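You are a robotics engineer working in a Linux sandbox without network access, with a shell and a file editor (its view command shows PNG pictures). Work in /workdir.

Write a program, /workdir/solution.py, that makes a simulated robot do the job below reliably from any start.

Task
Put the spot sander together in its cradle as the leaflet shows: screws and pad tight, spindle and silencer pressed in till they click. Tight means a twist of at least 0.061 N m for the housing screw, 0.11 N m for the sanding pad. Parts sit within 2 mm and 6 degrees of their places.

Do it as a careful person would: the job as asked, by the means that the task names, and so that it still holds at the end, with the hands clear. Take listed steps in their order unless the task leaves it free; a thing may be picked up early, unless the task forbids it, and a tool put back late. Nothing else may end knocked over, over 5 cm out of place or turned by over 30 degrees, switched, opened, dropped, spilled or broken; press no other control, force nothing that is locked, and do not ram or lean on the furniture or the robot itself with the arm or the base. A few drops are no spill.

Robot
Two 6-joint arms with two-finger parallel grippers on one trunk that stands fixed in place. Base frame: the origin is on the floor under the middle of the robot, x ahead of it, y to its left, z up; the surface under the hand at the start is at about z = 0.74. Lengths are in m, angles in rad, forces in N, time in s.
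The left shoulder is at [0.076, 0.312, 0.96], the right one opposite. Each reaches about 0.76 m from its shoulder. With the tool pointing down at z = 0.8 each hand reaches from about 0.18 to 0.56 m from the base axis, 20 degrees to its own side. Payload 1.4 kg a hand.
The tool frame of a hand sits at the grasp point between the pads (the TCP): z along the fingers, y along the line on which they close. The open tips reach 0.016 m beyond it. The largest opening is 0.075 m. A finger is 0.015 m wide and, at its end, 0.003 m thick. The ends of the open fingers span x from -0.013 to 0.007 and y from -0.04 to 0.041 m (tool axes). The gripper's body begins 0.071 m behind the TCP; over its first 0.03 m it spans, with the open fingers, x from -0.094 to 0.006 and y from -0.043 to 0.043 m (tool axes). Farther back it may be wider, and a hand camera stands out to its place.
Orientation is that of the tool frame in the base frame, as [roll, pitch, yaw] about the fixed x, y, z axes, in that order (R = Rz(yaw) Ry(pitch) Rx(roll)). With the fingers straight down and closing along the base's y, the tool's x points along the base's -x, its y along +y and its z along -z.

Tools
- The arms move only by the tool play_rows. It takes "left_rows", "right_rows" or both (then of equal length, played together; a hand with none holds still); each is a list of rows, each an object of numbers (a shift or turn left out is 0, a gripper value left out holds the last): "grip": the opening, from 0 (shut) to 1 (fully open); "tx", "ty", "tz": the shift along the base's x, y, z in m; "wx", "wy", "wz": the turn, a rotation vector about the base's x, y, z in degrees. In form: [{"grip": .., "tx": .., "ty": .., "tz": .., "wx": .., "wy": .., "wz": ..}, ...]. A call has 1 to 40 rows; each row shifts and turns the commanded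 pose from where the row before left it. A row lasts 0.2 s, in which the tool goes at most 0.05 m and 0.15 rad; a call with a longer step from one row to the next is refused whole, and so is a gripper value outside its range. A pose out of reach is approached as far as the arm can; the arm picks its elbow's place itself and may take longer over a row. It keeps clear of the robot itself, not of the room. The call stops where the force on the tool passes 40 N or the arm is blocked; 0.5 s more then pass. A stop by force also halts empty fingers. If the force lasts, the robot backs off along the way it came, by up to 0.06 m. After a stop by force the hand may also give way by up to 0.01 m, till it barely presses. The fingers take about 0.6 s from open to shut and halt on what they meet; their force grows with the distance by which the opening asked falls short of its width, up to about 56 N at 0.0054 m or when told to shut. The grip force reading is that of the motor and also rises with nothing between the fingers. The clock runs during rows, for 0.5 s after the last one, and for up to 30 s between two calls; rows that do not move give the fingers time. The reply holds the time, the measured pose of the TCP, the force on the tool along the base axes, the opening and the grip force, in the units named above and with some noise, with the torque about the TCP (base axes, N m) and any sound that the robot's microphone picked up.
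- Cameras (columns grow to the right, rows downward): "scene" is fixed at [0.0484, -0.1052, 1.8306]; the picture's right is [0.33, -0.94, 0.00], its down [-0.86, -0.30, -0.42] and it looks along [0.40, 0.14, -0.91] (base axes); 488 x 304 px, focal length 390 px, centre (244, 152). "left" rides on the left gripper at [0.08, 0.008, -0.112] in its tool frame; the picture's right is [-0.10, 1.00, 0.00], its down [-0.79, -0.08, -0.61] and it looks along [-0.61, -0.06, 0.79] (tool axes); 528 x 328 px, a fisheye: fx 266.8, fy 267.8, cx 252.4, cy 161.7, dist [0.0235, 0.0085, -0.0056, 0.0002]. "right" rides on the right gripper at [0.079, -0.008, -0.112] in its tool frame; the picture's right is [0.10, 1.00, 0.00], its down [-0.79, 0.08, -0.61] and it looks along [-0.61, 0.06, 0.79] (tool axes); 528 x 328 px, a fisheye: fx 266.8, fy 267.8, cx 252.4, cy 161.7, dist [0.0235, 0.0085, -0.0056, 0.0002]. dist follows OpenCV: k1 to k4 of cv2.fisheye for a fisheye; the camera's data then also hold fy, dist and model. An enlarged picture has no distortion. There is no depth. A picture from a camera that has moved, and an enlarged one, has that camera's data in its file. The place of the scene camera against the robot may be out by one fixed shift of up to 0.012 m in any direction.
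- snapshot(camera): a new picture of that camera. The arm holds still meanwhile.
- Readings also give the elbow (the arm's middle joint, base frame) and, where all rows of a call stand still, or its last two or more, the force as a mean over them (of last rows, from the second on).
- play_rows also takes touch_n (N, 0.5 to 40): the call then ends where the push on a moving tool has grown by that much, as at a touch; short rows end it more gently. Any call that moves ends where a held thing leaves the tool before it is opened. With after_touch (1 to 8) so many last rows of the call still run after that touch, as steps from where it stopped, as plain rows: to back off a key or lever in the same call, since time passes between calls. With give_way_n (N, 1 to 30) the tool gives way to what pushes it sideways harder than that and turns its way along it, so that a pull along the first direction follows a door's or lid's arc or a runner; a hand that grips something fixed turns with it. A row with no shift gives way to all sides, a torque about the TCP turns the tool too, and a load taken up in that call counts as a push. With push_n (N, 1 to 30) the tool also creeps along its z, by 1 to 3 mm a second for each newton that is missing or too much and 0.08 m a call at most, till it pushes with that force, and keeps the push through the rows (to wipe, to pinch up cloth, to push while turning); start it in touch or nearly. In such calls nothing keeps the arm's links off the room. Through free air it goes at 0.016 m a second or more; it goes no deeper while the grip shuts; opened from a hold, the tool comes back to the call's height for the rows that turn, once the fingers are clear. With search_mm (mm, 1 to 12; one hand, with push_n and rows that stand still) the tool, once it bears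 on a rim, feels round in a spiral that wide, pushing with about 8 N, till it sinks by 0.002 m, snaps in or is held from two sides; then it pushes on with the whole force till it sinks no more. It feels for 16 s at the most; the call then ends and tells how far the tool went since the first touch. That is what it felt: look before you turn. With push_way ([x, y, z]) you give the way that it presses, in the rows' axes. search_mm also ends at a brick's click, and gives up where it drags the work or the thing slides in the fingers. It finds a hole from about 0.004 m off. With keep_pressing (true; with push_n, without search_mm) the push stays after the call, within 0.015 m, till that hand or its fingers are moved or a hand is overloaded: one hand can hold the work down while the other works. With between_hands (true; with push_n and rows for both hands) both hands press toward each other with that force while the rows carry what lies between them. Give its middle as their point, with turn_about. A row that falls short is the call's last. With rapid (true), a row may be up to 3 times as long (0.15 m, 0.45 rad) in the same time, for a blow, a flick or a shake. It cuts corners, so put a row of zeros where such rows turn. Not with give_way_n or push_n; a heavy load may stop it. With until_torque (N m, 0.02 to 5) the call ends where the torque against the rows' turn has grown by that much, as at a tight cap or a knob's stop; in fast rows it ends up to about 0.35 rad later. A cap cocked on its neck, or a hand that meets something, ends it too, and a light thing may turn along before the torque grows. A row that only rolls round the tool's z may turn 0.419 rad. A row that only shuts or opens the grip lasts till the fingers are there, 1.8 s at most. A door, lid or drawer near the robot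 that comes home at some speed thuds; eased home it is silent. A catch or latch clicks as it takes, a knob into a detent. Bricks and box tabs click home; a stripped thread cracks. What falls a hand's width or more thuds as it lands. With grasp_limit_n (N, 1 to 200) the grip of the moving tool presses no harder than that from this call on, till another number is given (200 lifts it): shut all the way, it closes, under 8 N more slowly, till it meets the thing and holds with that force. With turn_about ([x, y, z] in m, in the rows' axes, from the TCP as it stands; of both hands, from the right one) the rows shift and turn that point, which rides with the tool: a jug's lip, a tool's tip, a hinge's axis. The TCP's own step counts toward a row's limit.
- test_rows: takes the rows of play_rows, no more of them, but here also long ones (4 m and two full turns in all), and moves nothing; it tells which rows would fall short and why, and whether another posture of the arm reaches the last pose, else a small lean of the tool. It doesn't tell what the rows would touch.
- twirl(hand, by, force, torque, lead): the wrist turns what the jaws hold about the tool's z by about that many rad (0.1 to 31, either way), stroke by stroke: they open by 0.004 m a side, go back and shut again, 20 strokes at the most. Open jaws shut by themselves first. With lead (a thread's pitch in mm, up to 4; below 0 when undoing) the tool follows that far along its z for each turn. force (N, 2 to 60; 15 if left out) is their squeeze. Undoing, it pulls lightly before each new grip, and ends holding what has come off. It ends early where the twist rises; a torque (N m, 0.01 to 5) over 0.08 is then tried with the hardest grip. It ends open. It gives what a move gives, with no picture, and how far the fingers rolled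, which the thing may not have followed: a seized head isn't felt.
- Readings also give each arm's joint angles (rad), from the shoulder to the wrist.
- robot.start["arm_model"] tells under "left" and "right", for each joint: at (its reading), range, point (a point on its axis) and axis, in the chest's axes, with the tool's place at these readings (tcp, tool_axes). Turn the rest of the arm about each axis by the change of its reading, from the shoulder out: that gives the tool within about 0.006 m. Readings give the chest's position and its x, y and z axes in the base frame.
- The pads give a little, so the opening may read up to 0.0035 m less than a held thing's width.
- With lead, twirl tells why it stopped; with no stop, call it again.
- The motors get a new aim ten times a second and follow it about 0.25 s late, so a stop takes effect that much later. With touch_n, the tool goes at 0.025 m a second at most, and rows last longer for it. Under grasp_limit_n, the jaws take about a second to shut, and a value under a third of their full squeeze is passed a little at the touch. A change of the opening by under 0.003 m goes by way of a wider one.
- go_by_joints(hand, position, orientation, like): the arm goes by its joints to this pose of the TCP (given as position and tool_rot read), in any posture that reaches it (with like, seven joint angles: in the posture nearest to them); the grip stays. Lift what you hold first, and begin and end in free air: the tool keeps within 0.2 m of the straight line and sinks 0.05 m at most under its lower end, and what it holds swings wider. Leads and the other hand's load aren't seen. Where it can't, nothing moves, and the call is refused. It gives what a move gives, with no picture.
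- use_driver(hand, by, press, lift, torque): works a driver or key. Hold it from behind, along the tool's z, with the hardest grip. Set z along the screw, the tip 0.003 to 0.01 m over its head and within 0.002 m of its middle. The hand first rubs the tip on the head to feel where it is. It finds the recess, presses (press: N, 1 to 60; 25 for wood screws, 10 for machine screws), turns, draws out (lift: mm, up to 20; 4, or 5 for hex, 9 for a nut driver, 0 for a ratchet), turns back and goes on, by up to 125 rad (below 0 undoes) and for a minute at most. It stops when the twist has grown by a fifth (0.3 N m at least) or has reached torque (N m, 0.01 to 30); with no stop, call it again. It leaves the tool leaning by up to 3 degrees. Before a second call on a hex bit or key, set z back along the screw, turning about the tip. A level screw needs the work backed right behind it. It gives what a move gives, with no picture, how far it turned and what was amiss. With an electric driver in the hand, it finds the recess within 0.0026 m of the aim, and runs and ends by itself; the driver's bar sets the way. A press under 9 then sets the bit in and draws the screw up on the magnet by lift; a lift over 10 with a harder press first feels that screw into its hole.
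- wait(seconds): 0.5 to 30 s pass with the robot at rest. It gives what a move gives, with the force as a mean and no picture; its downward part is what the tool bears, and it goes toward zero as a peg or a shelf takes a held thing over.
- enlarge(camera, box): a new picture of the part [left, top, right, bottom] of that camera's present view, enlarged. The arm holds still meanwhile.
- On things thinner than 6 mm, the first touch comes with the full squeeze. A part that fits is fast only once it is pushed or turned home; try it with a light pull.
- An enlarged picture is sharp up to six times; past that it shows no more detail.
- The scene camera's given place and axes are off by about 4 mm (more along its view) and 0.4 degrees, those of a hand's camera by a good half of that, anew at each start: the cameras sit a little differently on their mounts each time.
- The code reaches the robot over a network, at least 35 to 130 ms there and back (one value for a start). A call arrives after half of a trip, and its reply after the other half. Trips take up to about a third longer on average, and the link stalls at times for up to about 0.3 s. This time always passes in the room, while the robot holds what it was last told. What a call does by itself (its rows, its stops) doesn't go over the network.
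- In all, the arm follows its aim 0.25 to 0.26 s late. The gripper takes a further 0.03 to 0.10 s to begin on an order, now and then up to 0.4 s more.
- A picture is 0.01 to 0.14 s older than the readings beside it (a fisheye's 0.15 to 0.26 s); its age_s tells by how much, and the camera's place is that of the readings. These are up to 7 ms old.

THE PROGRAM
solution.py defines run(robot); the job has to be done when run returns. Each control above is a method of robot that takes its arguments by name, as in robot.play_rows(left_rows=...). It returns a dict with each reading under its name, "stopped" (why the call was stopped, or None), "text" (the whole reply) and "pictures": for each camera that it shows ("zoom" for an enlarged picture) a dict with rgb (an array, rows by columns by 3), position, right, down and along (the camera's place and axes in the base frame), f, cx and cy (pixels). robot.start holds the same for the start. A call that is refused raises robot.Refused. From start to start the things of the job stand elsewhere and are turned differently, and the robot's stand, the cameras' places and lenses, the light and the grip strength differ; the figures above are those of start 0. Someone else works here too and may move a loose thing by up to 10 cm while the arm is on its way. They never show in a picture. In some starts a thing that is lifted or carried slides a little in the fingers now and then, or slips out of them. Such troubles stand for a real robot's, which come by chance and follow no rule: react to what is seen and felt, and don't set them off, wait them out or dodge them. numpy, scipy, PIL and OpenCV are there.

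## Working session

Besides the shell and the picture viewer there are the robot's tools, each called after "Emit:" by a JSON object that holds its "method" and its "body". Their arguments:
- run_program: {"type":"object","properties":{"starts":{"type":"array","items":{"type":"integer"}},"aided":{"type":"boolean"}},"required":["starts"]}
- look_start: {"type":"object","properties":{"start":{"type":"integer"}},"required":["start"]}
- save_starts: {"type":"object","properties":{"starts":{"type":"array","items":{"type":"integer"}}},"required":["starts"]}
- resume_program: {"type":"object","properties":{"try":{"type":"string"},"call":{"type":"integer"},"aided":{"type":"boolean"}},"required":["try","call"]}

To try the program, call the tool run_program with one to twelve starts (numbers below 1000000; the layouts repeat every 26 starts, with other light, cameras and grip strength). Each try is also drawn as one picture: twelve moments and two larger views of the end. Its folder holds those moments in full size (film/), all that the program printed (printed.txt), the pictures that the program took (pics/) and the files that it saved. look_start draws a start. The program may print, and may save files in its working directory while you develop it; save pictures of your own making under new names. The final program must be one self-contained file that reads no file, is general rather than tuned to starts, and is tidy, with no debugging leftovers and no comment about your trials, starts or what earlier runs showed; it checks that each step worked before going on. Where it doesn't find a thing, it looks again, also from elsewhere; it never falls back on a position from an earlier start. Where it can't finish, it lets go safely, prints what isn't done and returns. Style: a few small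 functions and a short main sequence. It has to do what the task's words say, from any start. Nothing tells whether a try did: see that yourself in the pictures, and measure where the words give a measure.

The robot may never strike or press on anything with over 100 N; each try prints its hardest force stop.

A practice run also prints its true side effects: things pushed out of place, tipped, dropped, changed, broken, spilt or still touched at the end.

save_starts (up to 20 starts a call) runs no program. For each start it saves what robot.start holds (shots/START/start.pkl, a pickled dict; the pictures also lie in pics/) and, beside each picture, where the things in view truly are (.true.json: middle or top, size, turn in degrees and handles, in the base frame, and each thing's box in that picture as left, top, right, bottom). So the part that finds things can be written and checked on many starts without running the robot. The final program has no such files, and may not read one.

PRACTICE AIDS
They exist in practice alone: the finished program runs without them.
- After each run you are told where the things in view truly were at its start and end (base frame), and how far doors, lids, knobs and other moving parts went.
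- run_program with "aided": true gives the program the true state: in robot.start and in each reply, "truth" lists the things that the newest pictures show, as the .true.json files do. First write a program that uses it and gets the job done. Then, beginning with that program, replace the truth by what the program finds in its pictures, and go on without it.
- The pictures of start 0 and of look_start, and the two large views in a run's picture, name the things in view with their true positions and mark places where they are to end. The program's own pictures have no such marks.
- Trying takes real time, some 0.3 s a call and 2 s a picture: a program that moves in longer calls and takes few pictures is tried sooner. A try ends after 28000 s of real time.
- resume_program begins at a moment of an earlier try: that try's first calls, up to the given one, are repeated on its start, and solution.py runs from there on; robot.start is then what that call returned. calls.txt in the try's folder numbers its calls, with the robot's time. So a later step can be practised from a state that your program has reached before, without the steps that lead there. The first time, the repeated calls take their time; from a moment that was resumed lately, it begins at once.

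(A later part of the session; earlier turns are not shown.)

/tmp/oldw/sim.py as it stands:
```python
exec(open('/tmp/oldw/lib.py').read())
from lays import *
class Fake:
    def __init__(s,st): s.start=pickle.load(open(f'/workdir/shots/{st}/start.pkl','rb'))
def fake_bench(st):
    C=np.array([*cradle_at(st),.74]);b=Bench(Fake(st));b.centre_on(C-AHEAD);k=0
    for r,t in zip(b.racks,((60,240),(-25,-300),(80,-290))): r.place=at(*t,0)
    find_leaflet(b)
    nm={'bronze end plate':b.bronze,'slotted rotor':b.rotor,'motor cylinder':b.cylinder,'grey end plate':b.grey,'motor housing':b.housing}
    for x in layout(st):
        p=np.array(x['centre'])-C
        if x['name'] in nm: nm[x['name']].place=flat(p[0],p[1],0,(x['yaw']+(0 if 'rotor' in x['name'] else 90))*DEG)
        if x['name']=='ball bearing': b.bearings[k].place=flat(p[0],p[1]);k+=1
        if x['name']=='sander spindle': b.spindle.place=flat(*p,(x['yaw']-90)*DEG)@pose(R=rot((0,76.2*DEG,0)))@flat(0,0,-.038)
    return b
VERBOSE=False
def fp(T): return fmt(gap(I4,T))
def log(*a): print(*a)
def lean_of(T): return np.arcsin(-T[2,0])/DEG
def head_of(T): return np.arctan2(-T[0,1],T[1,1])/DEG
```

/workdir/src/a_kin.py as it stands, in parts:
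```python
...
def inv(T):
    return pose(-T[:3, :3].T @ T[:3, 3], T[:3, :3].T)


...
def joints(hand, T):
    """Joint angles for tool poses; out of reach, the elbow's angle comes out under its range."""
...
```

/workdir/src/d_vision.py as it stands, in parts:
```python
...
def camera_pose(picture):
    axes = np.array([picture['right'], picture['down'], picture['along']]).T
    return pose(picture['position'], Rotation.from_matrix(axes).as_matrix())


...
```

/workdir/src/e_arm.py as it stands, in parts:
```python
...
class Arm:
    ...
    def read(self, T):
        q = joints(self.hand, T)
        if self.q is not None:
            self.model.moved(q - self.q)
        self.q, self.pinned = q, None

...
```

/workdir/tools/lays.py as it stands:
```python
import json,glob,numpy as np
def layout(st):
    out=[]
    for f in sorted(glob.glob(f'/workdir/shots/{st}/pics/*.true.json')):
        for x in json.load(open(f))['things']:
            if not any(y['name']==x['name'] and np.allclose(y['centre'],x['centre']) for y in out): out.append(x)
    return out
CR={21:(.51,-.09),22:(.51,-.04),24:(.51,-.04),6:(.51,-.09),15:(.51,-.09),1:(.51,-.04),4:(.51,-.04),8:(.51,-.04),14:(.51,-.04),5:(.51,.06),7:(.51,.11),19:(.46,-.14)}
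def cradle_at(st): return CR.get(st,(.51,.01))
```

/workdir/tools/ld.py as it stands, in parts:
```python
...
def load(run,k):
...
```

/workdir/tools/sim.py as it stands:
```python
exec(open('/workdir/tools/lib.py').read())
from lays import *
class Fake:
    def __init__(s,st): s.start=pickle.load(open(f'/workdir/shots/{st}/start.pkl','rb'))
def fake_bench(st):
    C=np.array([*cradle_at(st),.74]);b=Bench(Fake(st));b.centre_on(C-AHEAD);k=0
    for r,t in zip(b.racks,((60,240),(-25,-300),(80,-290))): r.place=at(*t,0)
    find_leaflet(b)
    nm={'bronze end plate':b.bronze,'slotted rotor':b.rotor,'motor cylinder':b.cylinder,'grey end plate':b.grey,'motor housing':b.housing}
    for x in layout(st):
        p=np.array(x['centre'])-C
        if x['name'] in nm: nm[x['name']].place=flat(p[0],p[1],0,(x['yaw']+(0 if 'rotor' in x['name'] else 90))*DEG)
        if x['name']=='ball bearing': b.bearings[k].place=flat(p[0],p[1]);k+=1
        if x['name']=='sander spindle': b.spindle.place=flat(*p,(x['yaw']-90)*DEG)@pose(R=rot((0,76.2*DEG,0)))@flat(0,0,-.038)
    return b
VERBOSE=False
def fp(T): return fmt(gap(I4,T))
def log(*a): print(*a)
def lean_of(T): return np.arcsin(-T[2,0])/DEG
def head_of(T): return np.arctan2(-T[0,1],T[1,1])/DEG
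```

Emit:
{"method": "run_program", "body": {"starts": [104,108,109,111,112,113,114,115,117,120,121,122]}}

```text
start 104: the program ran to its end; ended at 1927 s after 1011 calls; force stops 0; side effects: none; picture: runs/030_start104/film.png
truly, at the start (base frame, m): ball bearing middle [0.324, 0.17, 0.744], turned 142.0 degrees; ball bearing middle [0.562, -0.151, 0.744], turned -36.0 degrees; bronze end plate middle [0.512, 0.108, 0.744], turned -149.0 degrees; slotted rotor middle [0.586, 0.084, 0.751], turned -70.0 degrees; motor cylinder middle [0.67, 0.258, 0.75], turned -108.0 degrees; rotor vane middle [0.57, 0.25, 0.757], turned 0.0 degrees; grey end plate middle [0.382, -0.239, 0.744], turned 5.0 degrees; motor housing middle [0.578, -0.467, 0.768], turned 14.0 degrees; housing screw middle [0.485, -0.19, 0.777], turned -90.0 degrees; housing screw middle [0.485, -0.222, 0.777], turned -90.0 degrees; housing screw middle [0.485, -0.254, 0.777], turned -90.0 degrees; sander spindle middle [0.351, -0.112, 0.754], turned 113.0 degrees; exhaust silencer middle [0.485, -0.292, 0.79], turned -90.0 degrees; sanding pad middle [0.59, -0.235, 0.789], turned -90.0 degrees; tee handle hex key middle [0.589, -0.333, 0.806], turned -90.0 degrees
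truly, at the end (base frame, m): ball bearing middle [0.51, 0.009, 0.779], turned 169.0 degrees; ball bearing middle [0.511, 0.009, 0.813], turned 0.0 degrees; bronze end plate middle [0.511, 0.009, 0.782], turned -90.0 degrees; slotted rotor middle [0.51, 0.009, 0.795], turned -19.0 degrees; grey end plate middle [0.511, 0.009, 0.81], turned -90.0 degrees; motor housing middle [0.511, 0.009, 0.806], turned -90.0 degrees; housing screw middle [0.51, 0.042, 0.799], turned 108.0 degrees; housing screw middle [0.482, -0.007, 0.799], turned -161.0 degrees; housing screw middle [0.539, -0.007, 0.799], turned 171.0 degrees; sander spindle middle [0.51, 0.009, 0.812], turned 13.0 degrees; exhaust silencer middle [0.511, -0.057, 0.783], turned -150.0 degrees; sanding pad middle [0.51, 0.009, 0.855], turned -63.0 degrees; tee handle hex key middle [0.589, -0.333, 0.806], turned -90.0 degrees

start 108: the program ran to its end; ended at 645 s after 442 calls; force stops 0; side effects: none; picture: runs/030_start108/film.png
truly, at the start (base frame, m): ball bearing middle [0.536, 0.105, 0.744], turned 90.0 degrees; ball bearing middle [0.615, -0.147, 0.744], turned 71.0 degrees; bronze end plate middle [0.343, 0.104, 0.744], turned 23.0 degrees; slotted rotor middle [0.46, 0.093, 0.751], turned 133.0 degrees; motor cylinder middle [0.477, 0.306, 0.75], turned -176.0 degrees; grey end plate middle [0.419, -0.081, 0.744], turned 70.0 degrees; motor housing middle [0.374, -0.444, 0.768], turned 82.0 degrees; housing screw middle [0.485, -0.24, 0.777], turned -90.0 degrees; housing screw middle [0.485, -0.272, 0.777], turned -90.0 degrees; housing screw middle [0.485, -0.304, 0.777], turned -90.0 degrees; sander spindle middle [0.375, -0.253, 0.754], turned 107.0 degrees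; exhaust silencer middle [0.485, -0.342, 0.79], turned -90.0 degrees; sanding pad middle [0.59, -0.285, 0.789], turned -90.0 degrees; sander head middle [0.51, -0.079, 0.782], turned -90.0 degrees; tee handle hex key middle [0.589, -0.383, 0.806], turned -90.0 degrees
truly, at the end (base frame, m): ball bearing middle [0.536, 0.105, 0.744], turned 90.0 degrees; ball bearing middle [0.509, -0.04, 0.779], turned 146.0 degrees; bronze end plate middle [0.509, -0.04, 0.782], turned -89.0 degrees; slotted rotor middle [0.509, -0.04, 0.795], turned 98.0 degrees; motor cylinder middle [0.509, -0.04, 0.796], turned -89.0 degrees; rotor vane middle [0.57, 0.268, 0.757], turned 0.0 degrees; rotor vane middle [0.57, 0.234, 0.757], turned 0.0 degrees; rotor vane middle [0.57, 0.2, 0.757], turned 0.0 degrees; grey end plate middle [0.419, -0.081, 0.744], turned 70.0 degrees; motor housing middle [0.374, -0.444, 0.768], turned 82.0 degrees; housing screw middle [0.485, -0.24, 0.777], turned -90.0 degrees; housing screw middle [0.485, -0.272, 0.777], turned -90.0 degrees; housing screw middle [0.485, -0.304, 0.777], turned -90.0 degrees; sander spindle middle [0.375, -0.253, 0.754], turned 107.0 degrees; exhaust silencer middle [0.485, -0.342, 0.79], turned -90.0 degrees; sanding pad middle [0.59, -0.285, 0.789], turned -90.0 degrees
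Setback: the fingers missed the first bearing.
Setback: the fingers missed the vane.
Setback: the vane slipped out of the fingers.
Setback: no hand can take the vane to its seat.
Setback: the fingers missed the vane.
Setback: the fingers missed the vane.
Setback: the fingers missed the vane.
Setback: the fingers missed the vane.
Setback: the fingers missed the vane.
Setback: the fingers missed the vane.
Setback: the fingers missed the vane.
Setback: the fingers missed the vane.
Stopped, as the fingers missed the vane. Not done: fitting the vane; fitting the vane; fitting the vane; fitting the grey plate; fitting the second bearing; fitting the housing; fitting the screw; fitting the screw; fitting the screw; tightening a screw; tightening a screw; tightening a screw; fitting the spindle; fitting the silencer; fitting the pad; tightening the pad

start 109: the program ran to its end; ended at 2301 s after 1231 calls; force stops 0; side effects: none; picture: runs/030_start109/film.png
truly, at the start (base frame, m): ball bearing middle [0.464, 0.328, 0.744], turned 63.0 degrees; ball bearing middle [0.361, -0.436, 0.744], turned -169.0 degrees; bronze end plate middle [0.653, 0.313, 0.744], turned 147.0 degrees; slotted rotor middle [0.573, 0.154, 0.751], turned -93.0 degrees; motor cylinder middle [0.393, 0.212, 0.75], turned -26.0 degrees; grey end plate middle [0.335, 0.033, 0.744], turned 105.0 degrees; motor housing middle [0.608, -0.391, 0.768], turned -102.0 degrees; housing screw middle [0.485, -0.14, 0.777], turned -90.0 degrees; housing screw middle [0.485, -0.172, 0.777], turned -90.0 degrees; housing screw middle [0.485, -0.204, 0.777], turned -90.0 degrees; sander spindle middle [0.378, -0.278, 0.754], turned 148.0 degrees; exhaust silencer middle [0.485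, -0.242, 0.79], turned -90.0 degrees; sanding pad middle [0.59, -0.185, 0.789], turned -90.0 degrees; tee handle hex key middle [0.589, -0.283, 0.806], turned -90.0 degrees
truly, at the end (base frame, m): ball bearing middle [0.511, 0.059, 0.813], turned -81.0 degrees; bronze end plate middle [0.511, 0.059, 0.782], turned -90.0 degrees; motor cylinder middle [0.511, 0.059, 0.796], turned -90.0 degrees; grey end plate middle [0.511, 0.059, 0.81], turned -90.0 degrees; motor housing middle [0.511, 0.059, 0.806], turned -90.0 degrees; housing screw middle [0.51, 0.092, 0.799], turned 171.0 degrees; housing screw middle [0.482, 0.043, 0.799], turned -173.0 degrees; housing screw middle [0.539, 0.043, 0.799], turned 166.0 degrees; sander spindle middle [0.51, 0.06, 0.812], turned 22.0 degrees; exhaust silencer middle [0.511, -0.006, 0.783], turned -86.0 degrees; sanding pad middle [0.51, 0.06, 0.855], turned -66.0 degrees; tee handle hex key middle [0.589, -0.283, 0.806], turned -90.0 degrees; sander head middle [0.511, 0.021, 0.782], turned -90.0 degrees
Setback: the screw has missed its hole.
Setback: the screw does not stand in its thread.
Setback: the fingers miss the screw.
Setback: the spindle slipped out of the fingers.

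start 111: the program ran to its end; ended at 1980 s after 1062 calls; force stops 1, the hardest at 40 N; side effects: none; picture: runs/030_start111/film.png
truly, at the start (base frame, m): ball bearing middle [0.485, 0.455, 0.744], turned -178.0 degrees; ball bearing middle [0.629, 0.029, 0.744], turned 109.0 degrees; bronze end plate middle [0.35, 0.357, 0.744], turned 141.0 degrees; slotted rotor middle [0.306, 0.251, 0.751], turned -91.0 degrees; motor cylinder middle [0.413, -0.003, 0.75], turned -115.0 degrees; rotor vane middle [0.57, 0.418, 0.757], turned 0.0 degrees; grey end plate middle [0.295, 0.043, 0.744], turned -138.0 degrees; motor housing middle [0.369, -0.179, 0.768], turned 78.0 degrees; housing screw middle [0.485, -0.09, 0.777], turned -90.0 degrees; housing screw middle [0.485, -0.122, 0.777], turned -90.0 degrees; housing screw middle [0.485, -0.154, 0.777], turned -90.0 degrees; sander spindle middle [0.606, -0.068, 0.754], turned -149.0 degrees; exhaust silencer middle [0.485, -0.192, 0.79], turned -90.0 degrees; sanding pad middle [0.59, -0.135, 0.789], turned -90.0 degrees; tee handle hex key middle [0.589, -0.233, 0.806], turned -90.0 degrees
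truly, at the end (base frame, m): ball bearing middle [0.511, 0.11, 0.779], turned 173.0 degrees; ball bearing middle [0.511, 0.111, 0.813], turned 144.0 degrees; bronze end plate middle [0.511, 0.11, 0.782], turned -90.0 degrees; slotted rotor middle [0.511, 0.11, 0.795], turned -17.0 degrees; motor cylinder middle [0.511, 0.11, 0.796], turned -90.0 degrees; grey end plate middle [0.511, 0.11, 0.81], turned -90.0 degrees; motor housing middle [0.511, 0.111, 0.806], turned -90.0 degrees; housing screw middle [0.511, 0.143, 0.799], turned -148.0 degrees; housing screw middle [0.482, 0.094, 0.799], turned 149.0 degrees; housing screw middle [0.539, 0.094, 0.799], turned 129.0 degrees; sander spindle middle [0.511, 0.11, 0.812], turned -178.0 degrees; exhaust silencer middle [0.511, 0.044, 0.783], turned -74.0 degrees; sanding pad middle [0.511, 0.11, 0.855], turned -63.0 degrees; tee handle hex key middle [0.589, -0.233, 0.806], turned -90.0 degrees; sander head middle [0.511, 0.071, 0.782], turned -90.0 degrees
Setback: the screw has missed its hole.
Setback: the screw has missed its hole.

start 112: the program ran to its end; ended at 1877 s after 1016 calls; force stops 0; side effects: none; picture: runs/030_start112/film.png
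truly, at the start (base frame, m): ball bearing middle [0.434, -0.051, 0.744], turned -56.0 degrees; ball bearing middle [0.342, -0.291, 0.744], turned 107.0 degrees; bronze end plate middle [0.408, 0.309, 0.744], turned 25.0 degrees; slotted rotor middle [0.609, 0.131, 0.751], turned -14.0 degrees; motor cylinder middle [0.508, 0.127, 0.75], turned -174.0 degrees; grey end plate middle [0.373, -0.154, 0.744], turned -114.0 degrees; motor housing middle [0.349, -0.379, 0.768], turned 16.0 degrees; housing screw middle [0.485, -0.24, 0.777], turned -90.0 degrees; housing screw middle [0.485, -0.272, 0.777], turned -90.0 degrees; housing screw middle [0.485, -0.304, 0.777], turned -90.0 degrees; sander spindle middle [0.411, -0.252, 0.754], turned 22.0 degrees; exhaust silencer middle [0.485, -0.342, 0.79], turned -90.0 degrees; sanding pad middle [0.59, -0.285, 0.789], turned -90.0 degrees; sander head middle [0.51, -0.079, 0.782], turned -90.0 degrees; tee handle hex key middle [0.589, -0.383, 0.806], turned -90.0 degrees
truly, at the end (base frame, m): ball bearing middle [0.511, -0.04, 0.813], turned -23.0 degrees; ball bearing middle [0.511, -0.039, 0.779], turned 113.0 degrees; bronze end plate middle [0.511, -0.04, 0.782], turned -90.0 degrees; motor cylinder middle [0.511, -0.04, 0.796], turned -90.0 degrees; grey end plate middle [0.511, -0.04, 0.81], turned -90.0 degrees; motor housing middle [0.511, -0.04, 0.806], turned -90.0 degrees; housing screw middle [0.51, -0.007, 0.799], turned -158.0 degrees; housing screw middle [0.482, -0.056, 0.799], turned 120.0 degrees; housing screw middle [0.539, -0.056, 0.799], turned -180.0 degrees; sander spindle middle [0.51, -0.039, 0.812], turned 74.0 degrees; exhaust silencer middle [0.511, -0.105, 0.783], turned -65.0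 degrees; sanding pad middle [0.51, -0.039, 0.855], turned -59.0 degrees; tee handle hex key middle [0.589, -0.383, 0.806], turned -90.0 degrees; sander head middle [0.511, -0.078, 0.782], turned -90.0 degrees

start 113: the program ran to its end; ended at 2683 s after 1194 calls; force stops 1, the hardest at 40 N; side effects: motor spindle on the floor; picture: runs/030_start113/film.png
truly, at the start (base frame, m): ball bearing middle [0.408, 0.203, 0.744], turned -178.0 degrees; ball bearing middle [0.572, -0.145, 0.744], turned 132.0 degrees; bronze end plate middle [0.701, 0.368, 0.744], turned 59.0 degrees; slotted rotor middle [0.459, 0.349, 0.751], turned 163.0 degrees; motor cylinder middle [0.49, 0.234, 0.75], turned 162.0 degrees; grey end plate middle [0.414, 0.097, 0.744], turned -132.0 degrees; motor housing middle [0.38, -0.409, 0.768], turned 13.0 degrees; housing screw middle [0.485, -0.19, 0.777], turned -90.0 degrees; housing screw middle [0.485, -0.222, 0.777], turned -90.0 degrees; housing screw middle [0.485, -0.254, 0.777], turned -90.0 degrees; sander spindle middle [0.424, -0.149, 0.754], turned -79.0 degrees; exhaust silencer middle [0.485, -0.292, 0.79], turned -90.0 degrees; sanding pad middle [0.59, -0.235, 0.789], turned -90.0 degrees; tee handle hex key middle [0.589, -0.333, 0.806], turned -90.0 degrees
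truly, at the end (base frame, m): ball bearing middle [0.51, 0.008, 0.779], turned -163.0 degrees; ball bearing middle [0.51, 0.008, 0.813], turned 144.0 degrees; bronze end plate middle [0.51, 0.008, 0.782], turned -89.0 degrees; slotted rotor middle [0.51, 0.008, 0.795], turned -165.0 degrees; grey end plate middle [0.51, 0.008, 0.81], turned -89.0 degrees; motor housing middle [0.51, 0.008, 0.806], turned -90.0 degrees; housing screw middle [0.51, 0.041, 0.799], turned 171.0 degrees; housing screw middle [0.482, -0.008, 0.799], turned 131.0 degrees; housing screw middle [0.539, -0.008, 0.799], turned -149.0 degrees; sander spindle middle [0.134, -0.171, 0.059], turned -29.0 degrees; exhaust silencer middle [0.485, -0.292, 0.79], turned -90.0 degrees; sanding pad middle [0.59, -0.235, 0.789], turned -90.0 degrees; tee handle hex key middle [0.589, -0.333, 0.806], turned -90.0 degrees; sander head middle [0.51, -0.031, 0.782], turned -90.0 degrees
Setback: the spindle slipped out of the fingers.
Setback: the spindle is not where it was.
Setback: the spindle is not where it was.
Setback: the spindle is not where it was.
Setback: no hand can take the spindle to its seat.
Setback: the spindle is not where it was.
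Setback: the spindle is not where it was.
Setback: no hand can take the spindle to its seat.
Stopped, as no hand can take the spindle to its seat. Not done: fitting the spindle; fitting the silencer; fitting the pad; tightening the pad

start 114: the program ran to its end; ended at 1870 s after 966 calls; force stops 0; side effects: none; picture: runs/030_start114/film.png
truly, at the start (base frame, m): ball bearing middle [0.442, 0.221, 0.744], turned -161.0 degrees; ball bearing middle [0.451, 0.112, 0.744], turned -165.0 degrees; bronze end plate middle [0.451, 0.295, 0.744], turned 17.0 degrees; slotted rotor middle [0.483, 0.37, 0.751], turned -119.0 degrees; motor cylinder middle [0.363, 0.126, 0.75], turned -137.0 degrees; grey end plate middle [0.356, -0.314, 0.744], turned -139.0 degrees; motor housing middle [0.542, -0.43, 0.768], turned -9.0 degrees; housing screw middle [0.485, -0.19, 0.777], turned -90.0 degrees; housing screw middle [0.485, -0.222, 0.777], turned -90.0 degrees; housing screw middle [0.485, -0.254, 0.777], turned -90.0 degrees; sander spindle middle [0.382, -0.16, 0.754], turned 99.0 degrees; exhaust silencer middle [0.485, -0.292, 0.79], turned -90.0 degrees; sanding pad middle [0.59, -0.235, 0.789], turned -90.0 degrees; sander head middle [0.51, -0.029, 0.782], turned -90.0 degrees; tee handle hex key middle [0.589, -0.333, 0.806], turned -90.0 degrees
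truly, at the end (base frame, m): ball bearing middle [0.51, 0.008, 0.779], turned -168.0 degrees; ball bearing middle [0.51, 0.009, 0.813], turned -165.0 degrees; bronze end plate middle [0.51, 0.009, 0.782], turned -90.0 degrees; slotted rotor middle [0.51, 0.008, 0.795], turned 126.0 degrees; motor cylinder middle [0.51, 0.009, 0.796], turned -90.0 degrees; grey end plate middle [0.51, 0.009, 0.81], turned -90.0 degrees; motor housing middle [0.51, 0.008, 0.806], turned -90.0 degrees; housing screw middle [0.51, 0.042, 0.799], turned 174.0 degrees; housing screw middle [0.482, -0.008, 0.799], turned -165.0 degrees; housing screw middle [0.539, -0.007, 0.799], turned 177.0 degrees; sander spindle middle [0.51, 0.009, 0.812], turned 18.0 degrees; exhaust silencer middle [0.511, -0.057, 0.783], turned -86.0 degrees; sanding pad middle [0.51, 0.009, 0.855], turned -62.0 degrees; tee handle hex key middle [0.589, -0.333, 0.806], turned -90.0 degrees
Setback: the spindle slipped out of the fingers.

start 115: the program ran to its end; ended at 1899 s after 1031 calls; force stops 0; side effects: none; picture: runs/030_start115/film.png
truly, at the start (base frame, m): ball bearing middle [0.482, 0.117, 0.744], turned 22.0 degrees; ball bearing middle [0.324, 0.126, 0.744], turned -35.0 degrees; bronze end plate middle [0.364, -0.006, 0.744], turned 112.0 degrees; slotted rotor middle [0.467, 0.341, 0.751], turned 130.0 degrees; motor cylinder middle [0.748, 0.265, 0.75], turned -165.0 degrees; grey end plate middle [0.6, -0.055, 0.744], turned -75.0 degrees; motor housing middle [0.379, -0.413, 0.768], turned -71.0 degrees; housing screw middle [0.485, -0.19, 0.777], turned -90.0 degrees; housing screw middle [0.485, -0.222, 0.777], turned -90.0 degrees; housing screw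 middle [0.485, -0.254, 0.777], turned -90.0 degrees; sander spindle middle [0.347, -0.303, 0.754], turned -171.0 degrees; exhaust silencer middle [0.485, -0.292, 0.79], turned -90.0 degrees; sanding pad middle [0.59, -0.235, 0.789], turned -90.0 degrees; tee handle hex key middle [0.589, -0.333, 0.806], turned -90.0 degrees
truly, at the end (base frame, m): ball bearing middle [0.511, 0.011, 0.813], turned 10.0 degrees; ball bearing middle [0.511, 0.011, 0.779], turned -100.0 degrees; bronze end plate middle [0.511, 0.011, 0.782], turned -90.0 degrees; slotted rotor middle [0.511, 0.011, 0.795], turned -161.0 degrees; motor cylinder middle [0.511, 0.011, 0.796], turned -90.0 degrees; grey end plate middle [0.511, 0.011, 0.81], turned -90.0 degrees; motor housing middle [0.511, 0.011, 0.806], turned -90.0 degrees; housing screw middle [0.511, 0.043, 0.799], turned -113.0 degrees; housing screw middle [0.482, -0.006, 0.799], turned 107.0 degrees; housing screw middle [0.539, -0.006, 0.799], turned -145.0 degrees; sander spindle middle [0.511, 0.011, 0.812], turned 99.0 degrees; exhaust silencer middle [0.511, -0.055, 0.783], turned -81.0 degrees; sanding pad middle [0.511, 0.011, 0.855], turned -61.0 degrees; tee handle hex key middle [0.589, -0.333, 0.806], turned -90.0 degrees; sander head middle [0.511, -0.028, 0.782], turned -90.0 degrees

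start 117: the program ran to its end; ended at 2086 s after 1127 calls; force stops 0; side effects: none; picture: runs/030_start117/film.png
truly, at the start (base frame, m): ball bearing middle [0.523, 0.126, 0.744], turned -64.0 degrees; ball bearing middle [0.375, -0.364, 0.744], turned -46.0 degrees; bronze end plate middle [0.433, 0.284, 0.744], turned 82.0 degrees; slotted rotor middle [0.625, 0.328, 0.751], turned -135.0 degrees; motor cylinder middle [0.438, 0.138, 0.75], turned 89.0 degrees; grey end plate middle [0.399, -0.237, 0.744], turned 45.0 degrees; motor housing middle [0.371, -0.458, 0.768], turned -91.0 degrees; housing screw middle [0.485, -0.19, 0.777], turned -90.0 degrees; housing screw middle [0.485, -0.222, 0.777], turned -90.0 degrees; housing screw middle [0.485, -0.254, 0.777], turned -90.0 degrees; sander spindle middle [0.6, -0.105, 0.754], turned -42.0 degrees; exhaust silencer middle [0.485, -0.292, 0.79], turned -90.0 degrees; sanding pad middle [0.59, -0.235, 0.789], turned -90.0 degrees; tee handle hex key middle [0.589, -0.333, 0.806], turned -90.0 degrees
truly, at the end (base frame, m): ball bearing middle [0.511, 0.01, 0.779], turned -53.0 degrees; ball bearing middle [0.511, 0.01, 0.813], turned 136.0 degrees; bronze end plate middle [0.511, 0.01, 0.782], turned -90.0 degrees; slotted rotor middle [0.51, 0.01, 0.795], turned -90.0 degrees; motor cylinder middle [0.511, 0.01, 0.796], turned -90.0 degrees; grey end plate middle [0.511, 0.01, 0.81], turned -90.0 degrees; motor housing middle [0.511, 0.01, 0.806], turned -90.0 degrees; housing screw middle [0.511, 0.043, 0.799], turned 135.0 degrees; housing screw middle [0.482, -0.006, 0.799], turned 77.0 degrees; housing screw middle [0.539, -0.006, 0.799], turned 97.0 degrees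; sander spindle middle [0.511, 0.01, 0.812], turned 43.0 degrees; exhaust silencer middle [0.511, -0.056, 0.783], turned -172.0 degrees; sanding pad middle [0.511, 0.01, 0.855], turned -62.0 degrees; tee handle hex key middle [0.589, -0.333, 0.806], turned -90.0 degrees; sander head middle [0.511, -0.029, 0.782], turned -90.0 degrees
Setback: the cylinder slipped out of the fingers.
Setback: the fingers missed the second bearing.
Setback: the fingers missed the second bearing.
Setback: no hand can take the second bearing to its seat.
Setback: the housing slipped out of the fingers.
Setback: the housing slipped out of the fingers.

start 120: the program ran to its end; ended at 1574 s after 889 calls; force stops 0; side effects: none; picture: runs/030_start120/film.png
truly, at the start (base frame, m): ball bearing middle [0.325, 0.034, 0.744], turned 20.0 degrees; ball bearing middle [0.401, -0.061, 0.744], turned -14.0 degrees; bronze end plate middle [0.522, 0.419, 0.744], turned 25.0 degrees; slotted rotor middle [0.627, -0.024, 0.751], turned -145.0 degrees; motor cylinder middle [0.493, 0.261, 0.75], turned -173.0 degrees; grey end plate middle [0.334, -0.277, 0.744], turned 129.0 degrees; motor housing middle [0.346, -0.146, 0.768], turned -118.0 degrees; housing screw middle [0.485, -0.19, 0.777], turned -90.0 degrees; housing screw middle [0.485, -0.222, 0.777], turned -90.0 degrees; housing screw middle [0.485, -0.254, 0.777], turned -90.0 degrees; sander spindle middle [0.526, -0.125, 0.754], turned -62.0 degrees; exhaust silencer middle [0.485, -0.292, 0.79], turned -90.0 degrees; sanding pad middle [0.59, -0.235, 0.789], turned -90.0 degrees; tee handle hex key middle [0.589, -0.333, 0.806], turned -90.0 degrees
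truly, at the end (base frame, m): ball bearing middle [0.511, 0.011, 0.779], turned -49.0 degrees; ball bearing middle [0.512, 0.011, 0.813], turned 5.0 degrees; bronze end plate middle [0.511, 0.011, 0.782], turned -90.0 degrees; slotted rotor middle [0.512, 0.011, 0.795], turned 127.0 degrees; grey end plate middle [0.511, 0.011, 0.81], turned -90.0 degrees; motor housing middle [0.511, 0.011, 0.806], turned -91.0 degrees; housing screw middle [0.511, 0.043, 0.799], turned -118.0 degrees; housing screw middle [0.482, -0.005, 0.799], turned 109.0 degrees; housing screw middle [0.539, -0.006, 0.804], turned -62.0 degrees; sander spindle middle [0.526, -0.126, 0.754], turned -51.0 degrees; exhaust silencer middle [0.485, -0.292, 0.79], turned -90.0 degrees; sanding pad middle [0.59, -0.235, 0.789], turned -90.0 degrees; tee handle hex key middle [0.589, -0.333, 0.806], turned -90.0 degrees; sander head middle [0.51, -0.028, 0.782], turned -91.0 degrees
Setback: the right arm does not get there.
Setback: the right arm does not get there.
Setback: the right arm does not get there.
Setback: the right arm does not get there.
Setback: the right arm does not get there.
Setback: the right arm does not get there.
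Setback: the right arm does not get there.
Setback: the right arm does not get there.
Stopped, as the right arm does not get there. Not done: tightening a screw; tightening a screw; fitting the spindle; fitting the silencer; fitting the pad; tightening the pad

start 121: the program ran to its end; ended at 1875 s after 1073 calls; force stops 0; side effects: none; picture: runs/030_start121/film.png
truly, at the start (base frame, m): ball bearing middle [0.35, -0.007, 0.744], turned 176.0 degrees; ball bearing middle [0.414, 0.212, 0.744], turned 19.0 degrees; bronze end plate middle [0.361, 0.293, 0.744], turned 49.0 degrees; slotted rotor middle [0.476, 0.125, 0.751], turned 37.0 degrees; motor cylinder middle [0.331, 0.067, 0.75], turned 7.0 degrees; grey end plate middle [0.418, 0.047, 0.744], turned 81.0 degrees; motor housing middle [0.549, -0.486, 0.768], turned 65.0 degrees; housing screw middle [0.485, -0.19, 0.777], turned -90.0 degrees; housing screw middle [0.485, -0.222, 0.777], turned -90.0 degrees; housing screw middle [0.485, -0.254, 0.777], turned -90.0 degrees; sander spindle middle [0.387, -0.237, 0.754], turned 176.0 degrees; exhaust silencer middle [0.485, -0.292, 0.79], turned -90.0 degrees; sanding pad middle [0.59, -0.235, 0.789], turned -90.0 degrees; tee handle hex key middle [0.589, -0.333, 0.806], turned -90.0 degrees
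truly, at the end (base frame, m): ball bearing middle [0.51, 0.011, 0.779], turned 132.0 degrees; ball bearing middle [0.511, 0.011, 0.813], turned 6.0 degrees; bronze end plate middle [0.511, 0.011, 0.782], turned -90.0 degrees; slotted rotor middle [0.511, 0.011, 0.795], turned 126.0 degrees; motor cylinder middle [0.511, 0.011, 0.796], turned -90.0 degrees; grey end plate middle [0.511, 0.011, 0.81], turned -91.0 degrees; motor housing middle [0.511, 0.011, 0.806], turned -91.0 degrees; housing screw middle [0.511, 0.043, 0.799], turned -96.0 degrees; housing screw middle [0.482, -0.005, 0.799], turned 119.0 degrees; housing screw middle [0.539, -0.006, 0.804], turned -67.0 degrees; sander spindle middle [0.387, -0.237, 0.754], turned 176.0 degrees; exhaust silencer middle [0.485, -0.292, 0.79], turned -90.0 degrees; sanding pad middle [0.59, -0.235, 0.789], turned -90.0 degrees; tee handle hex key middle [0.589, -0.333, 0.806], turned -90.0 degrees; sander head middle [0.51, -0.028, 0.782], turned -91.0 degrees
Setback: the right arm does not get there.
Setback: the right arm does not get there.
Setback: the right arm does not get there.
Setback: the right arm does not get there.
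Setback: the right arm does not get there.
Setback: the right arm does not get there.
Setback: the right arm does not get there.
Setback: the right arm does not get there.
Stopped, as the right arm does not get there. Not done: tightening a screw; tightening a screw; fitting the spindle; fitting the silencer; fitting the pad; tightening the pad

start 122: the program ran to its end; ended at 1773 s after 954 calls; force stops 0; side effects: none; picture: runs/030_start122/film.png
truly, at the start (base frame, m): ball bearing middle [0.414, -0.045, 0.744], turned 75.0 degrees; ball bearing middle [0.456, -0.467, 0.744], turned 69.0 degrees; bronze end plate middle [0.601, 0.064, 0.744], turned -102.0 degrees; slotted rotor middle [0.318, 0.151, 0.751], turned 0.0 degrees; motor cylinder middle [0.437, 0.268, 0.75], turned -22.0 degrees; rotor vane middle [0.57, 0.318, 0.757], turned 0.0 degrees; rotor vane middle [0.57, 0.284, 0.757], turned 0.0 degrees; grey end plate middle [0.389, -0.292, 0.744], turned -157.0 degrees; motor housing middle [0.348, -0.448, 0.768], turned 167.0 degrees; housing screw middle [0.485, -0.19, 0.777], turned -90.0 degrees; housing screw middle [0.485, -0.222, 0.777], turned -90.0 degrees; housing screw middle [0.485, -0.254, 0.777], turned -90.0 degrees; sander spindle middle [0.398, -0.135, 0.754], turned -123.0 degrees; exhaust silencer middle [0.485, -0.292, 0.79], turned -90.0 degrees; sanding pad middle [0.59, -0.235, 0.789], turned -90.0 degrees; tee handle hex key middle [0.589, -0.333, 0.806], turned -90.0 degrees
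truly, at the end (base frame, m): ball bearing middle [0.51, 0.008, 0.779], turned 102.0 degrees; ball bearing middle [0.51, 0.008, 0.813], turned 124.0 degrees; bronze end plate middle [0.51, 0.008, 0.782], turned -90.0 degrees; slotted rotor middle [0.51, 0.008, 0.795], turned -17.0 degrees; motor cylinder middle [0.51, 0.008, 0.796], turned -90.0 degrees; grey end plate middle [0.51, 0.008, 0.81], turned -90.0 degrees; motor housing middle [0.51, 0.008, 0.806], turned -90.0 degrees; housing screw middle [0.51, 0.041, 0.799], turned 151.0 degrees; housing screw middle [0.482, -0.008, 0.799], turned -152.0 degrees; housing screw middle [0.539, -0.008, 0.799], turned -176.0 degrees; sander spindle middle [0.51, 0.008, 0.812], turned 81.0 degrees; exhaust silencer middle [0.511, -0.057, 0.783], turned -81.0 degrees; sanding pad middle [0.51, 0.008, 0.855], turned -66.0 degrees; tee handle hex key middle [0.589, -0.333, 0.806], turned -90.0 degrees
Setback: the first bearing is not where it was.
Setback: the grey plate slipped out of the fingers.
```

```bash
cd /workdir; tail -75 runs/030_start120/calls.txt | cut -c1-230; echo; tail -45 runs/030_start121/calls.txt | cut -c1-230 | head -30; ls runs/030_start120/pics | tail -5
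```

```text
815 1428.5 s play_rows
816 1429.7 s play_rows
817 1429.7 s enlarge
818 1431.9 s play_rows
819 1433.5 s play_rows
820 1434.4 s play_rows
821 1438.0 s play_rows
822 1439.4 s play_rows
823 1441.9 s play_rows
824 1443.9 s play_rows
825 1445.1 s play_rows
826 1446.3 s play_rows
827 1449.9 s play_rows
828 1453.5 s play_rows
829 1455.6 s play_rows
830 1457.0 s play_rows
831 1460.5 s play_rows
832 1460.6 s enlarge
833 1464.9 s play_rows
834 1469.3 s play_rows
835 1471.2 s play_rows
836 1472.4 s play_rows
837 1472.5 s enlarge
838 1474.6 s play_rows
839 1476.8 s play_rows
840 1478.3 s play_rows
841 1479.5 s play_rows
842 1480.7 s play_rows
843 1484.1 s play_rows
844 1486.0 s play_rows
845 1487.2 s play_rows
846 1487.3 s enlarge
847 1489.4 s play_rows
848 1491.0 s play_rows
849 1491.9 s play_rows
850 1495.5 s play_rows
851 1497.2 s play_rows
852 1499.8 s play_rows
853 1501.7 s play_rows
854 1502.9 s play_rows
855 1504.2 s play_rows
856 1507.5 s play_rows
857 1511.1 s play_rows
858 1513.1 s play_rows
859 1514.4 s play_rows
860 1518.0 s play_rows
861 1518.1 s enlarge
862 1522.4 s play_rows
863 1526.8 s play_rows
864 1528.9 s play_rows
865 1530.1 s play_rows
866 1530.2 s enlarge
867 1532.3 s play_rows
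868 1534.5 s play_rows
869 1536.8 s play_rows
870 1538.4 s play_rows
871 1539.6 s play_rows
872 1540.6 s play_rows
873 1544.0 s play_rows
874 1545.9 s play_rows
875 1547.1 s play_rows
876 1547.1 s enlarge
877 1549.3 s play_rows
878 1550.9 s play_rows
879 1551.9 s play_rows
880 1555.4 s play_rows
881 1557.0 s play_rows
882 1559.6 s play_rows
883 1561.5 s play_rows
884 1562.7 s play_rows
885 1564.5 s play_rows
886 1566.6 s play_rows
887 1570.2 s play_rows
888 1572.2 s play_rows
889 1573.5 s play_rows

1029 1791.3 s play_rows
1030 1794.8 s play_rows
1031 1796.4 s play_rows
1032 1798.4 s play_rows
1033 1799.8 s play_rows
1034 1799.9 s enlarge
1035 1804.5 s play_rows
1036 1806.5 s play_rows
1037 1807.8 s play_rows
1038 1807.8 s enlarge
1039 1810.1 s play_rows
1040 1812.4 s play_rows
1041 1814.6 s play_rows
1042 1816.2 s play_rows
1043 1817.2 s play_rows
1044 1818.6 s play_rows
1045 1822.0 s play_rows
1046 1824.0 s play_rows
1047 1825.2 s play_rows
1048 1825.3 s enlarge
1049 1827.5 s play_rows
1050 1829.8 s play_rows
1051 1831.4 s play_rows
1052 1832.4 s play_rows
1053 1836.0 s play_rows
1054 1837.4 s play_rows
1055 1840.0 s play_rows
1056 1842.1 s play_rows
1057 1843.3 s play_rows
1058 1843.4 s enlarge
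922_zoom.png
927_zoom.json
927_zoom.png
938_zoom.json
938_zoom.png
```

View /workdir/runs/030_start120/film.png

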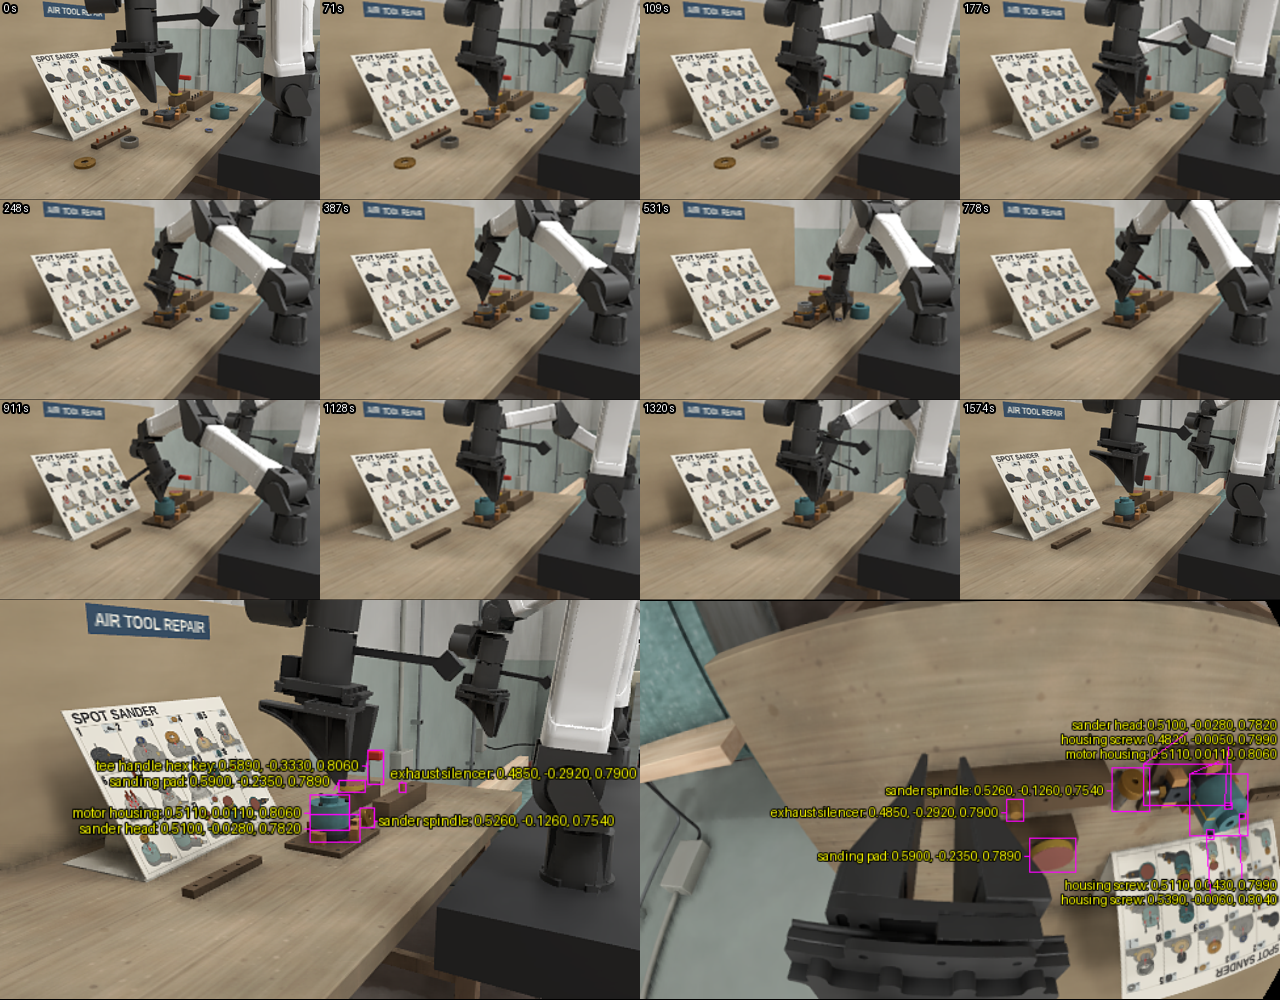

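```bash
cd /workdir && cat > tools/an35.py <<'E'
exec(open('/workdir/tools/sim.py').read())
import os
b=fake_bench(0);M={a.hand:a.mount for a in b.arms}
def show(run,lo,hi):
    fs=sorted(glob.glob(f'/workdir/runs/{run}/pics/*_zoom.json'),key=lambda f:int(os.path.basename(f).split('_')[0]))
    cs=[l.split() for l in open(f'/workdir/runs/{run}/calls.txt') if 'enlarge' in l]
    print(run,len(fs),len(cs))
    for f,c in list(zip(fs[::-1],cs[::-1]))[::-1]:
        if not lo<=int(c[0])<=hi: continue
        j=json.load(open(f));C=camera_pose({k:np.array(v) if isinstance(v,list) else v for k,v in j.items()});o=[]
        for h in M:
            T=C@inv(M[h]);q=joints(h,T)
            if abs(q[0])<1.3 and (h=='right')==(head_of(T)*0==0 and (j.get('camera',h)==h or True)) or True: o.append(f"{h[0]} {T[:3,3].round(3)} l{lean_of(T):.0f} h{head_of(T):.0f} q{q.round(2)}")
        print(c[0],c[1],os.path.basename(f)[:4],o[1])
show(sys.argv[1],int(sys.argv[2]),int(sys.argv[3]))
E
python3 tools/an35.py 030_start120 600 889 | tail -34; python3 tools/an35.py 030_start121 760 960 | tail -30; cat runs/030_start120/pics/938_zoom.json | head -c 600; ls runs/030_start120/film
```

```text
leaflet 0.39621922 [169.00 -50.00 0.00 0.00 0.00 -0.86]
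030_start120 240 240
602 974.9 655_ r [0.5  0.05 0.84] l29 h-68 q[ 0.75  1.55 -0.16  1.88 -0.5   1.99]
613 990.9 666_ r [0.5  0.04 0.85] l31 h-68 q[ 0.75  1.55 -0.2   1.92 -0.53  1.99]
620 999.7 673_ r [0.51 0.04 0.86] l32 h-76 q[ 0.75  1.61 -0.33  2.08 -0.53  2.16]
627 1014.5 681_ r [ 0.48 -0.01  0.86] l29 h114 q[ 0.53  0.99  0.83  1.21  0.5  -1.44]
652 1128.3 708_ r [ 0.48 -0.    0.87] l30 h114 q[ 0.53  0.97  0.85  1.19  0.51 -1.44]
660 1141.1 716_ r [ 0.47 -0.    0.86] l32 h29 q[ 0.64  0.65  1.5   0.44 -0.08  0.12]
674 1166.1 730_ r [ 0.47 -0.01  0.86] l13 h34 q[ 0.63  0.99  0.83  1.1  -0.02  0.03]
678 1173.7 734_ r [ 0.48 -0.    0.87] l30 h115 q[ 0.53  1.    0.8   1.24  0.51 -1.46]
688 1191.0 745_ r [ 0.47 -0.    0.87] l33 h28 q[ 0.64  0.64  1.49  0.44 -0.08  0.12]
697 1207.0 754_ r [0.48 0.   0.87] l34 h29 q[ 0.64  0.63  1.49  0.42 -0.07  0.11]
711 1232.2 768_ r [ 0.47 -0.01  0.86] l13 h34 q[ 0.62  0.99  0.84  1.09 -0.02  0.02]
715 1239.8 772_ r [ 0.48 -0.    0.86] l30 h114 q[ 0.53  1.    0.81  1.22  0.51 -1.45]
723 1252.5 781_ r [ 0.47 -0.    0.87] l33 h28 q[ 0.64  0.64  1.49  0.44 -0.08  0.13]
737 1277.7 795_ r [ 0.47 -0.01  0.86] l13 h34 q[ 0.62  0.98  0.84  1.09 -0.01  0.02]
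741 1285.3 799_ r [ 0.48 -0.    0.87] l30 h114 q[ 0.53  0.99  0.82  1.22  0.51 -1.45]
750 1300.2 808_ r [0.47 0.   0.86] l33 h28 q[ 0.64  0.65  1.49  0.43 -0.08  0.13]
765 1330.7 824_ r [ 0.46 -0.    0.87] l13 h-47 q[ 0.63  1.01  0.74  1.35 -0.22  1.44]
770 1342.6 829_ r [ 0.48 -0.    0.86] l30 h113 q[ 0.53  0.98  0.85  1.19  0.5  -1.42]
778 1355.2 837_ r [0.47 0.   0.87] l33 h28 q[ 0.64  0.65  1.48  0.44 -0.08  0.13]
787 1370.6 846_ r [ 0.46 -0.    0.84] l31 h29 q[ 0.64  0.66  1.54  0.4  -0.06  0.11]
804 1405.2 864_ r [ 0.46 -0.    0.87] l12 h-46 q[ 0.62  1.03  0.7   1.37 -0.21  1.43]
809 1417.1 869_ r [ 0.48 -0.01  0.86] l29 h113 q[ 0.52  0.99  0.82  1.21  0.51 -1.43]
817 1429.7 877_ r [0.47 0.   0.86] l33 h29 q[ 0.64  0.65  1.49  0.44 -0.07  0.12]
832 1460.6 892_ r [0.46 0.   0.87] l13 h-46 q[ 0.63  1.02  0.72  1.36 -0.22  1.44]
837 1472.5 898_ r [ 0.48 -0.01  0.86] l30 h113 q[ 0.53  0.99  0.85  1.18  0.51 -1.43]
846 1487.3 907_ r [0.47 0.   0.86] l33 h28 q[ 0.64  0.64  1.49  0.43 -0.07  0.13]
861 1518.1 922_ r [0.46 0.   0.87] l12 h-46 q[ 0.63  1.02  0.73  1.36 -0.21  1.44]
866 1530.2 927_ r [ 0.48 -0.    0.86] l30 h113 q[ 0.53  0.99  0.83  1.21  0.51 -1.42]
876 1547.1 938_ r [0.47 0.   0.87] l33 h28 q[ 0.64  0.64  1.48  0.44 -0.08  0.13]
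leaflet 0.39621922 [169.00 -50.00 0.00 0.00 0.00 -0.86]
030_start121 281 281
774 1329.8 832_ r [ 0.48 -0.01  0.87] l30 h115 q[ 0.52  1.01  0.78  1.25  0.52 -1.48]
783 1345.0 841_ r [ 0.48 -0.    0.87] l33 h31 q[ 0.63  0.65  1.46  0.46 -0.05  0.07]
793 1364.4 852_ r [ 0.48 -0.    0.87] l33 h31 q[ 0.63  0.65  1.46  0.47 -0.05  0.08]
807 1390.6 866_ r [ 0.47 -0.01  0.87] l12 h36 q[ 0.63  0.99  0.79  1.14 -0.01 -0.  ]
811 1398.4 870_ r [ 0.48 -0.01  0.86] l30 h115 q[ 0.52  1.03  0.78  1.25  0.52 -1.48]
819 1411.5 878_ r [ 0.47 -0.    0.86] l32 h31 q[ 0.63  0.66  1.47  0.46 -0.05  0.07]
834 1439.3 894_ r [ 0.47 -0.01  0.86] l12 h36 q[ 0.63  1.    0.78  1.14 -0.01 -0.  ]
838 1447.4 898_ r [ 0.49 -0.01  0.86] l30 h115 q[ 0.52  1.02  0.77  1.25  0.51 -1.47]
848 1465.0 908_ r [ 0.48 -0.01  0.86] l32 h31 q[ 0.63  0.66  1.47  0.45 -0.05  0.07]
862 1490.7 922_ r [ 0.47 -0.01  0.86] l12 h36 q[ 0.63  1.01  0.79  1.14 -0.01 -0.  ]
866 1498.6 926_ r [ 0.49 -0.    0.87] l30 h116 q[ 0.53  1.02  0.76  1.26  0.51 -1.48]
874 1509.5 935_ r [ 0.49 -0.    0.86] l30 h115 q[ 0.52  1.03  0.74  1.26  0.51 -1.48]
882 1522.3 943_ r [ 0.48 -0.    0.86] l32 h31 q[ 0.63  0.67  1.45  0.47 -0.06  0.07]
892 1540.6 953_ r [ 0.47 -0.    0.84] l30 h31 q[ 0.64  0.69  1.5   0.43 -0.05  0.08]
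903 1561.0 964_ r [ 0.47 -0.    0.84] l31 h31 q[ 0.63  0.69  1.49  0.42 -0.05  0.07]
914 1581.9 975_ r [ 0.47 -0.    0.84] l31 h31 q[ 0.63  0.69  1.49  0.41 -0.04  0.09]
929 1607.7 991_ r [ 0.47 -0.01  0.86] l11 h36 q[ 0.63  1.04  0.75  1.16 -0.01 -0.  ]
933 1615.6 995_ r [ 0.49 -0.    0.86] l29 h116 q[ 0.53  1.06  0.72  1.28  0.51 -1.48]
942 1630.6 1004 r [ 0.48 -0.    0.86] l32 h32 q[ 0.63  0.67  1.45  0.46 -0.05  0.06]
951 1646.8 1013 r [ 0.47 -0.    0.84] l30 h32 q[ 0.64  0.69  1.49  0.43 -0.05  0.07]
{"position": [0.3662, -0.0674, 0.921], "right": [-0.5389, 0.8412, -0.044], "down": [0.2521, 0.2109, 0.9445], "along": [0.8038, 0.4979, -0.3258], "f": 665.6, "cx": 241.4, "cy": 478.6, "age_s": 0.24}00_0s.png
01_71s.png
02_109s.png
03_177s.png
04_248s.png
05_387s.png
06_531s.png
07_778s.png
08_911s.png
09_1128s.png
10_1320s.png
11_1574s.png
```

```bash
cd /workdir && grep -n "def slack" -B8 -A10 src/a_kin.py; grep -h "out of reach\|would meet\|fell short\|falls short" runs/02[58]_*/log.txt | sed 's/^[0-9]* *//; s/[0-9.]\+/N/g' | cut -c1-260 | sort | uniq -c | sort -rn | head -8; python3 - <<'E'
import pickle
s=pickle.load(open('/workdir/shots/0/start.pkl','rb'))
print([j['range'] for j in s['arm_model']['right']['joints']] if 'joints' in s['arm_model']['right'] else s['arm_model']['right'])
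E
```

```text
135-    """About how far out from each joint the weight beyond it hangs."""
136-    slope = q[..., 1] + q[..., 2] - np.pi / 2
137-    wrist = 0.12 * np.cos(slope + q[..., 3])
138-    elbow = wrist + FORE * np.cos(slope - FORE_BEND)
139-    none = 0 * wrist
140-    return np.stack([none, elbow + UPPER * np.sin(q[..., 1]), elbow, wrist, 0.05 * np.sin(q[..., 4]), none], -1)
141-
142-
143:def slack(q):
144-    """How far the nearest joint is from its end; negative out of reach."""
145-    return np.minimum(q - LOW, HIGH - q).min(-1)
      3 ! right hand out of reach, approached as far as the arm can: row N (row N: the arm can't take that pose from this posture; short by N m and N rad)
      2 ! left hand out of reach, approached as far as the arm can: row N (row N: the arm can't take that pose from this posture; short by N m and N rad)
{'at': [-0.52971, 0.08273, 0.0, 1.63625, 1.41546, 1.58022, -0.52744], 'range': [[-2.58309, 3.01942], [-1.53589, 2.05949], [0.0, 0.0], [0.03491, 3.05433], [-1.53589, 1.53589], [0.03491, 3.10669], [-2.05949, 2.05949]], 'point': [[0.06, -0.3, -0.0409], [0.0773, -0.3101, 0.0], [0.0773, -0.3101, 0.0], [0.0961, -0.3211, 0.2631], [0.3129, -0.448, 0.2863], [0.3474, -0.4682, 0.2126], [0.3134, -0.4487, 0.177]], 'axis': [[0.0, 0.0, 1.0], [0.5052, 0.863, 0.0], [0.0, 0.0, 0.0], [0.5052, 0.863, 0.0], [0.5052, 0.863, 0.0], [-0.863, 0.5052, -0.0073], [0.0015, -0.0119, -0.9999]], 'slides': [False, False, False, False, False, False, False], 'tcp': [0.2696, -0.4502, 0.0459], 'tool_axes': [[-1.0, 0.0022, -0.0015], [0.0022, 0.9999, -0.0118], [0.0015, -0.0119, -0.9999]]}
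```

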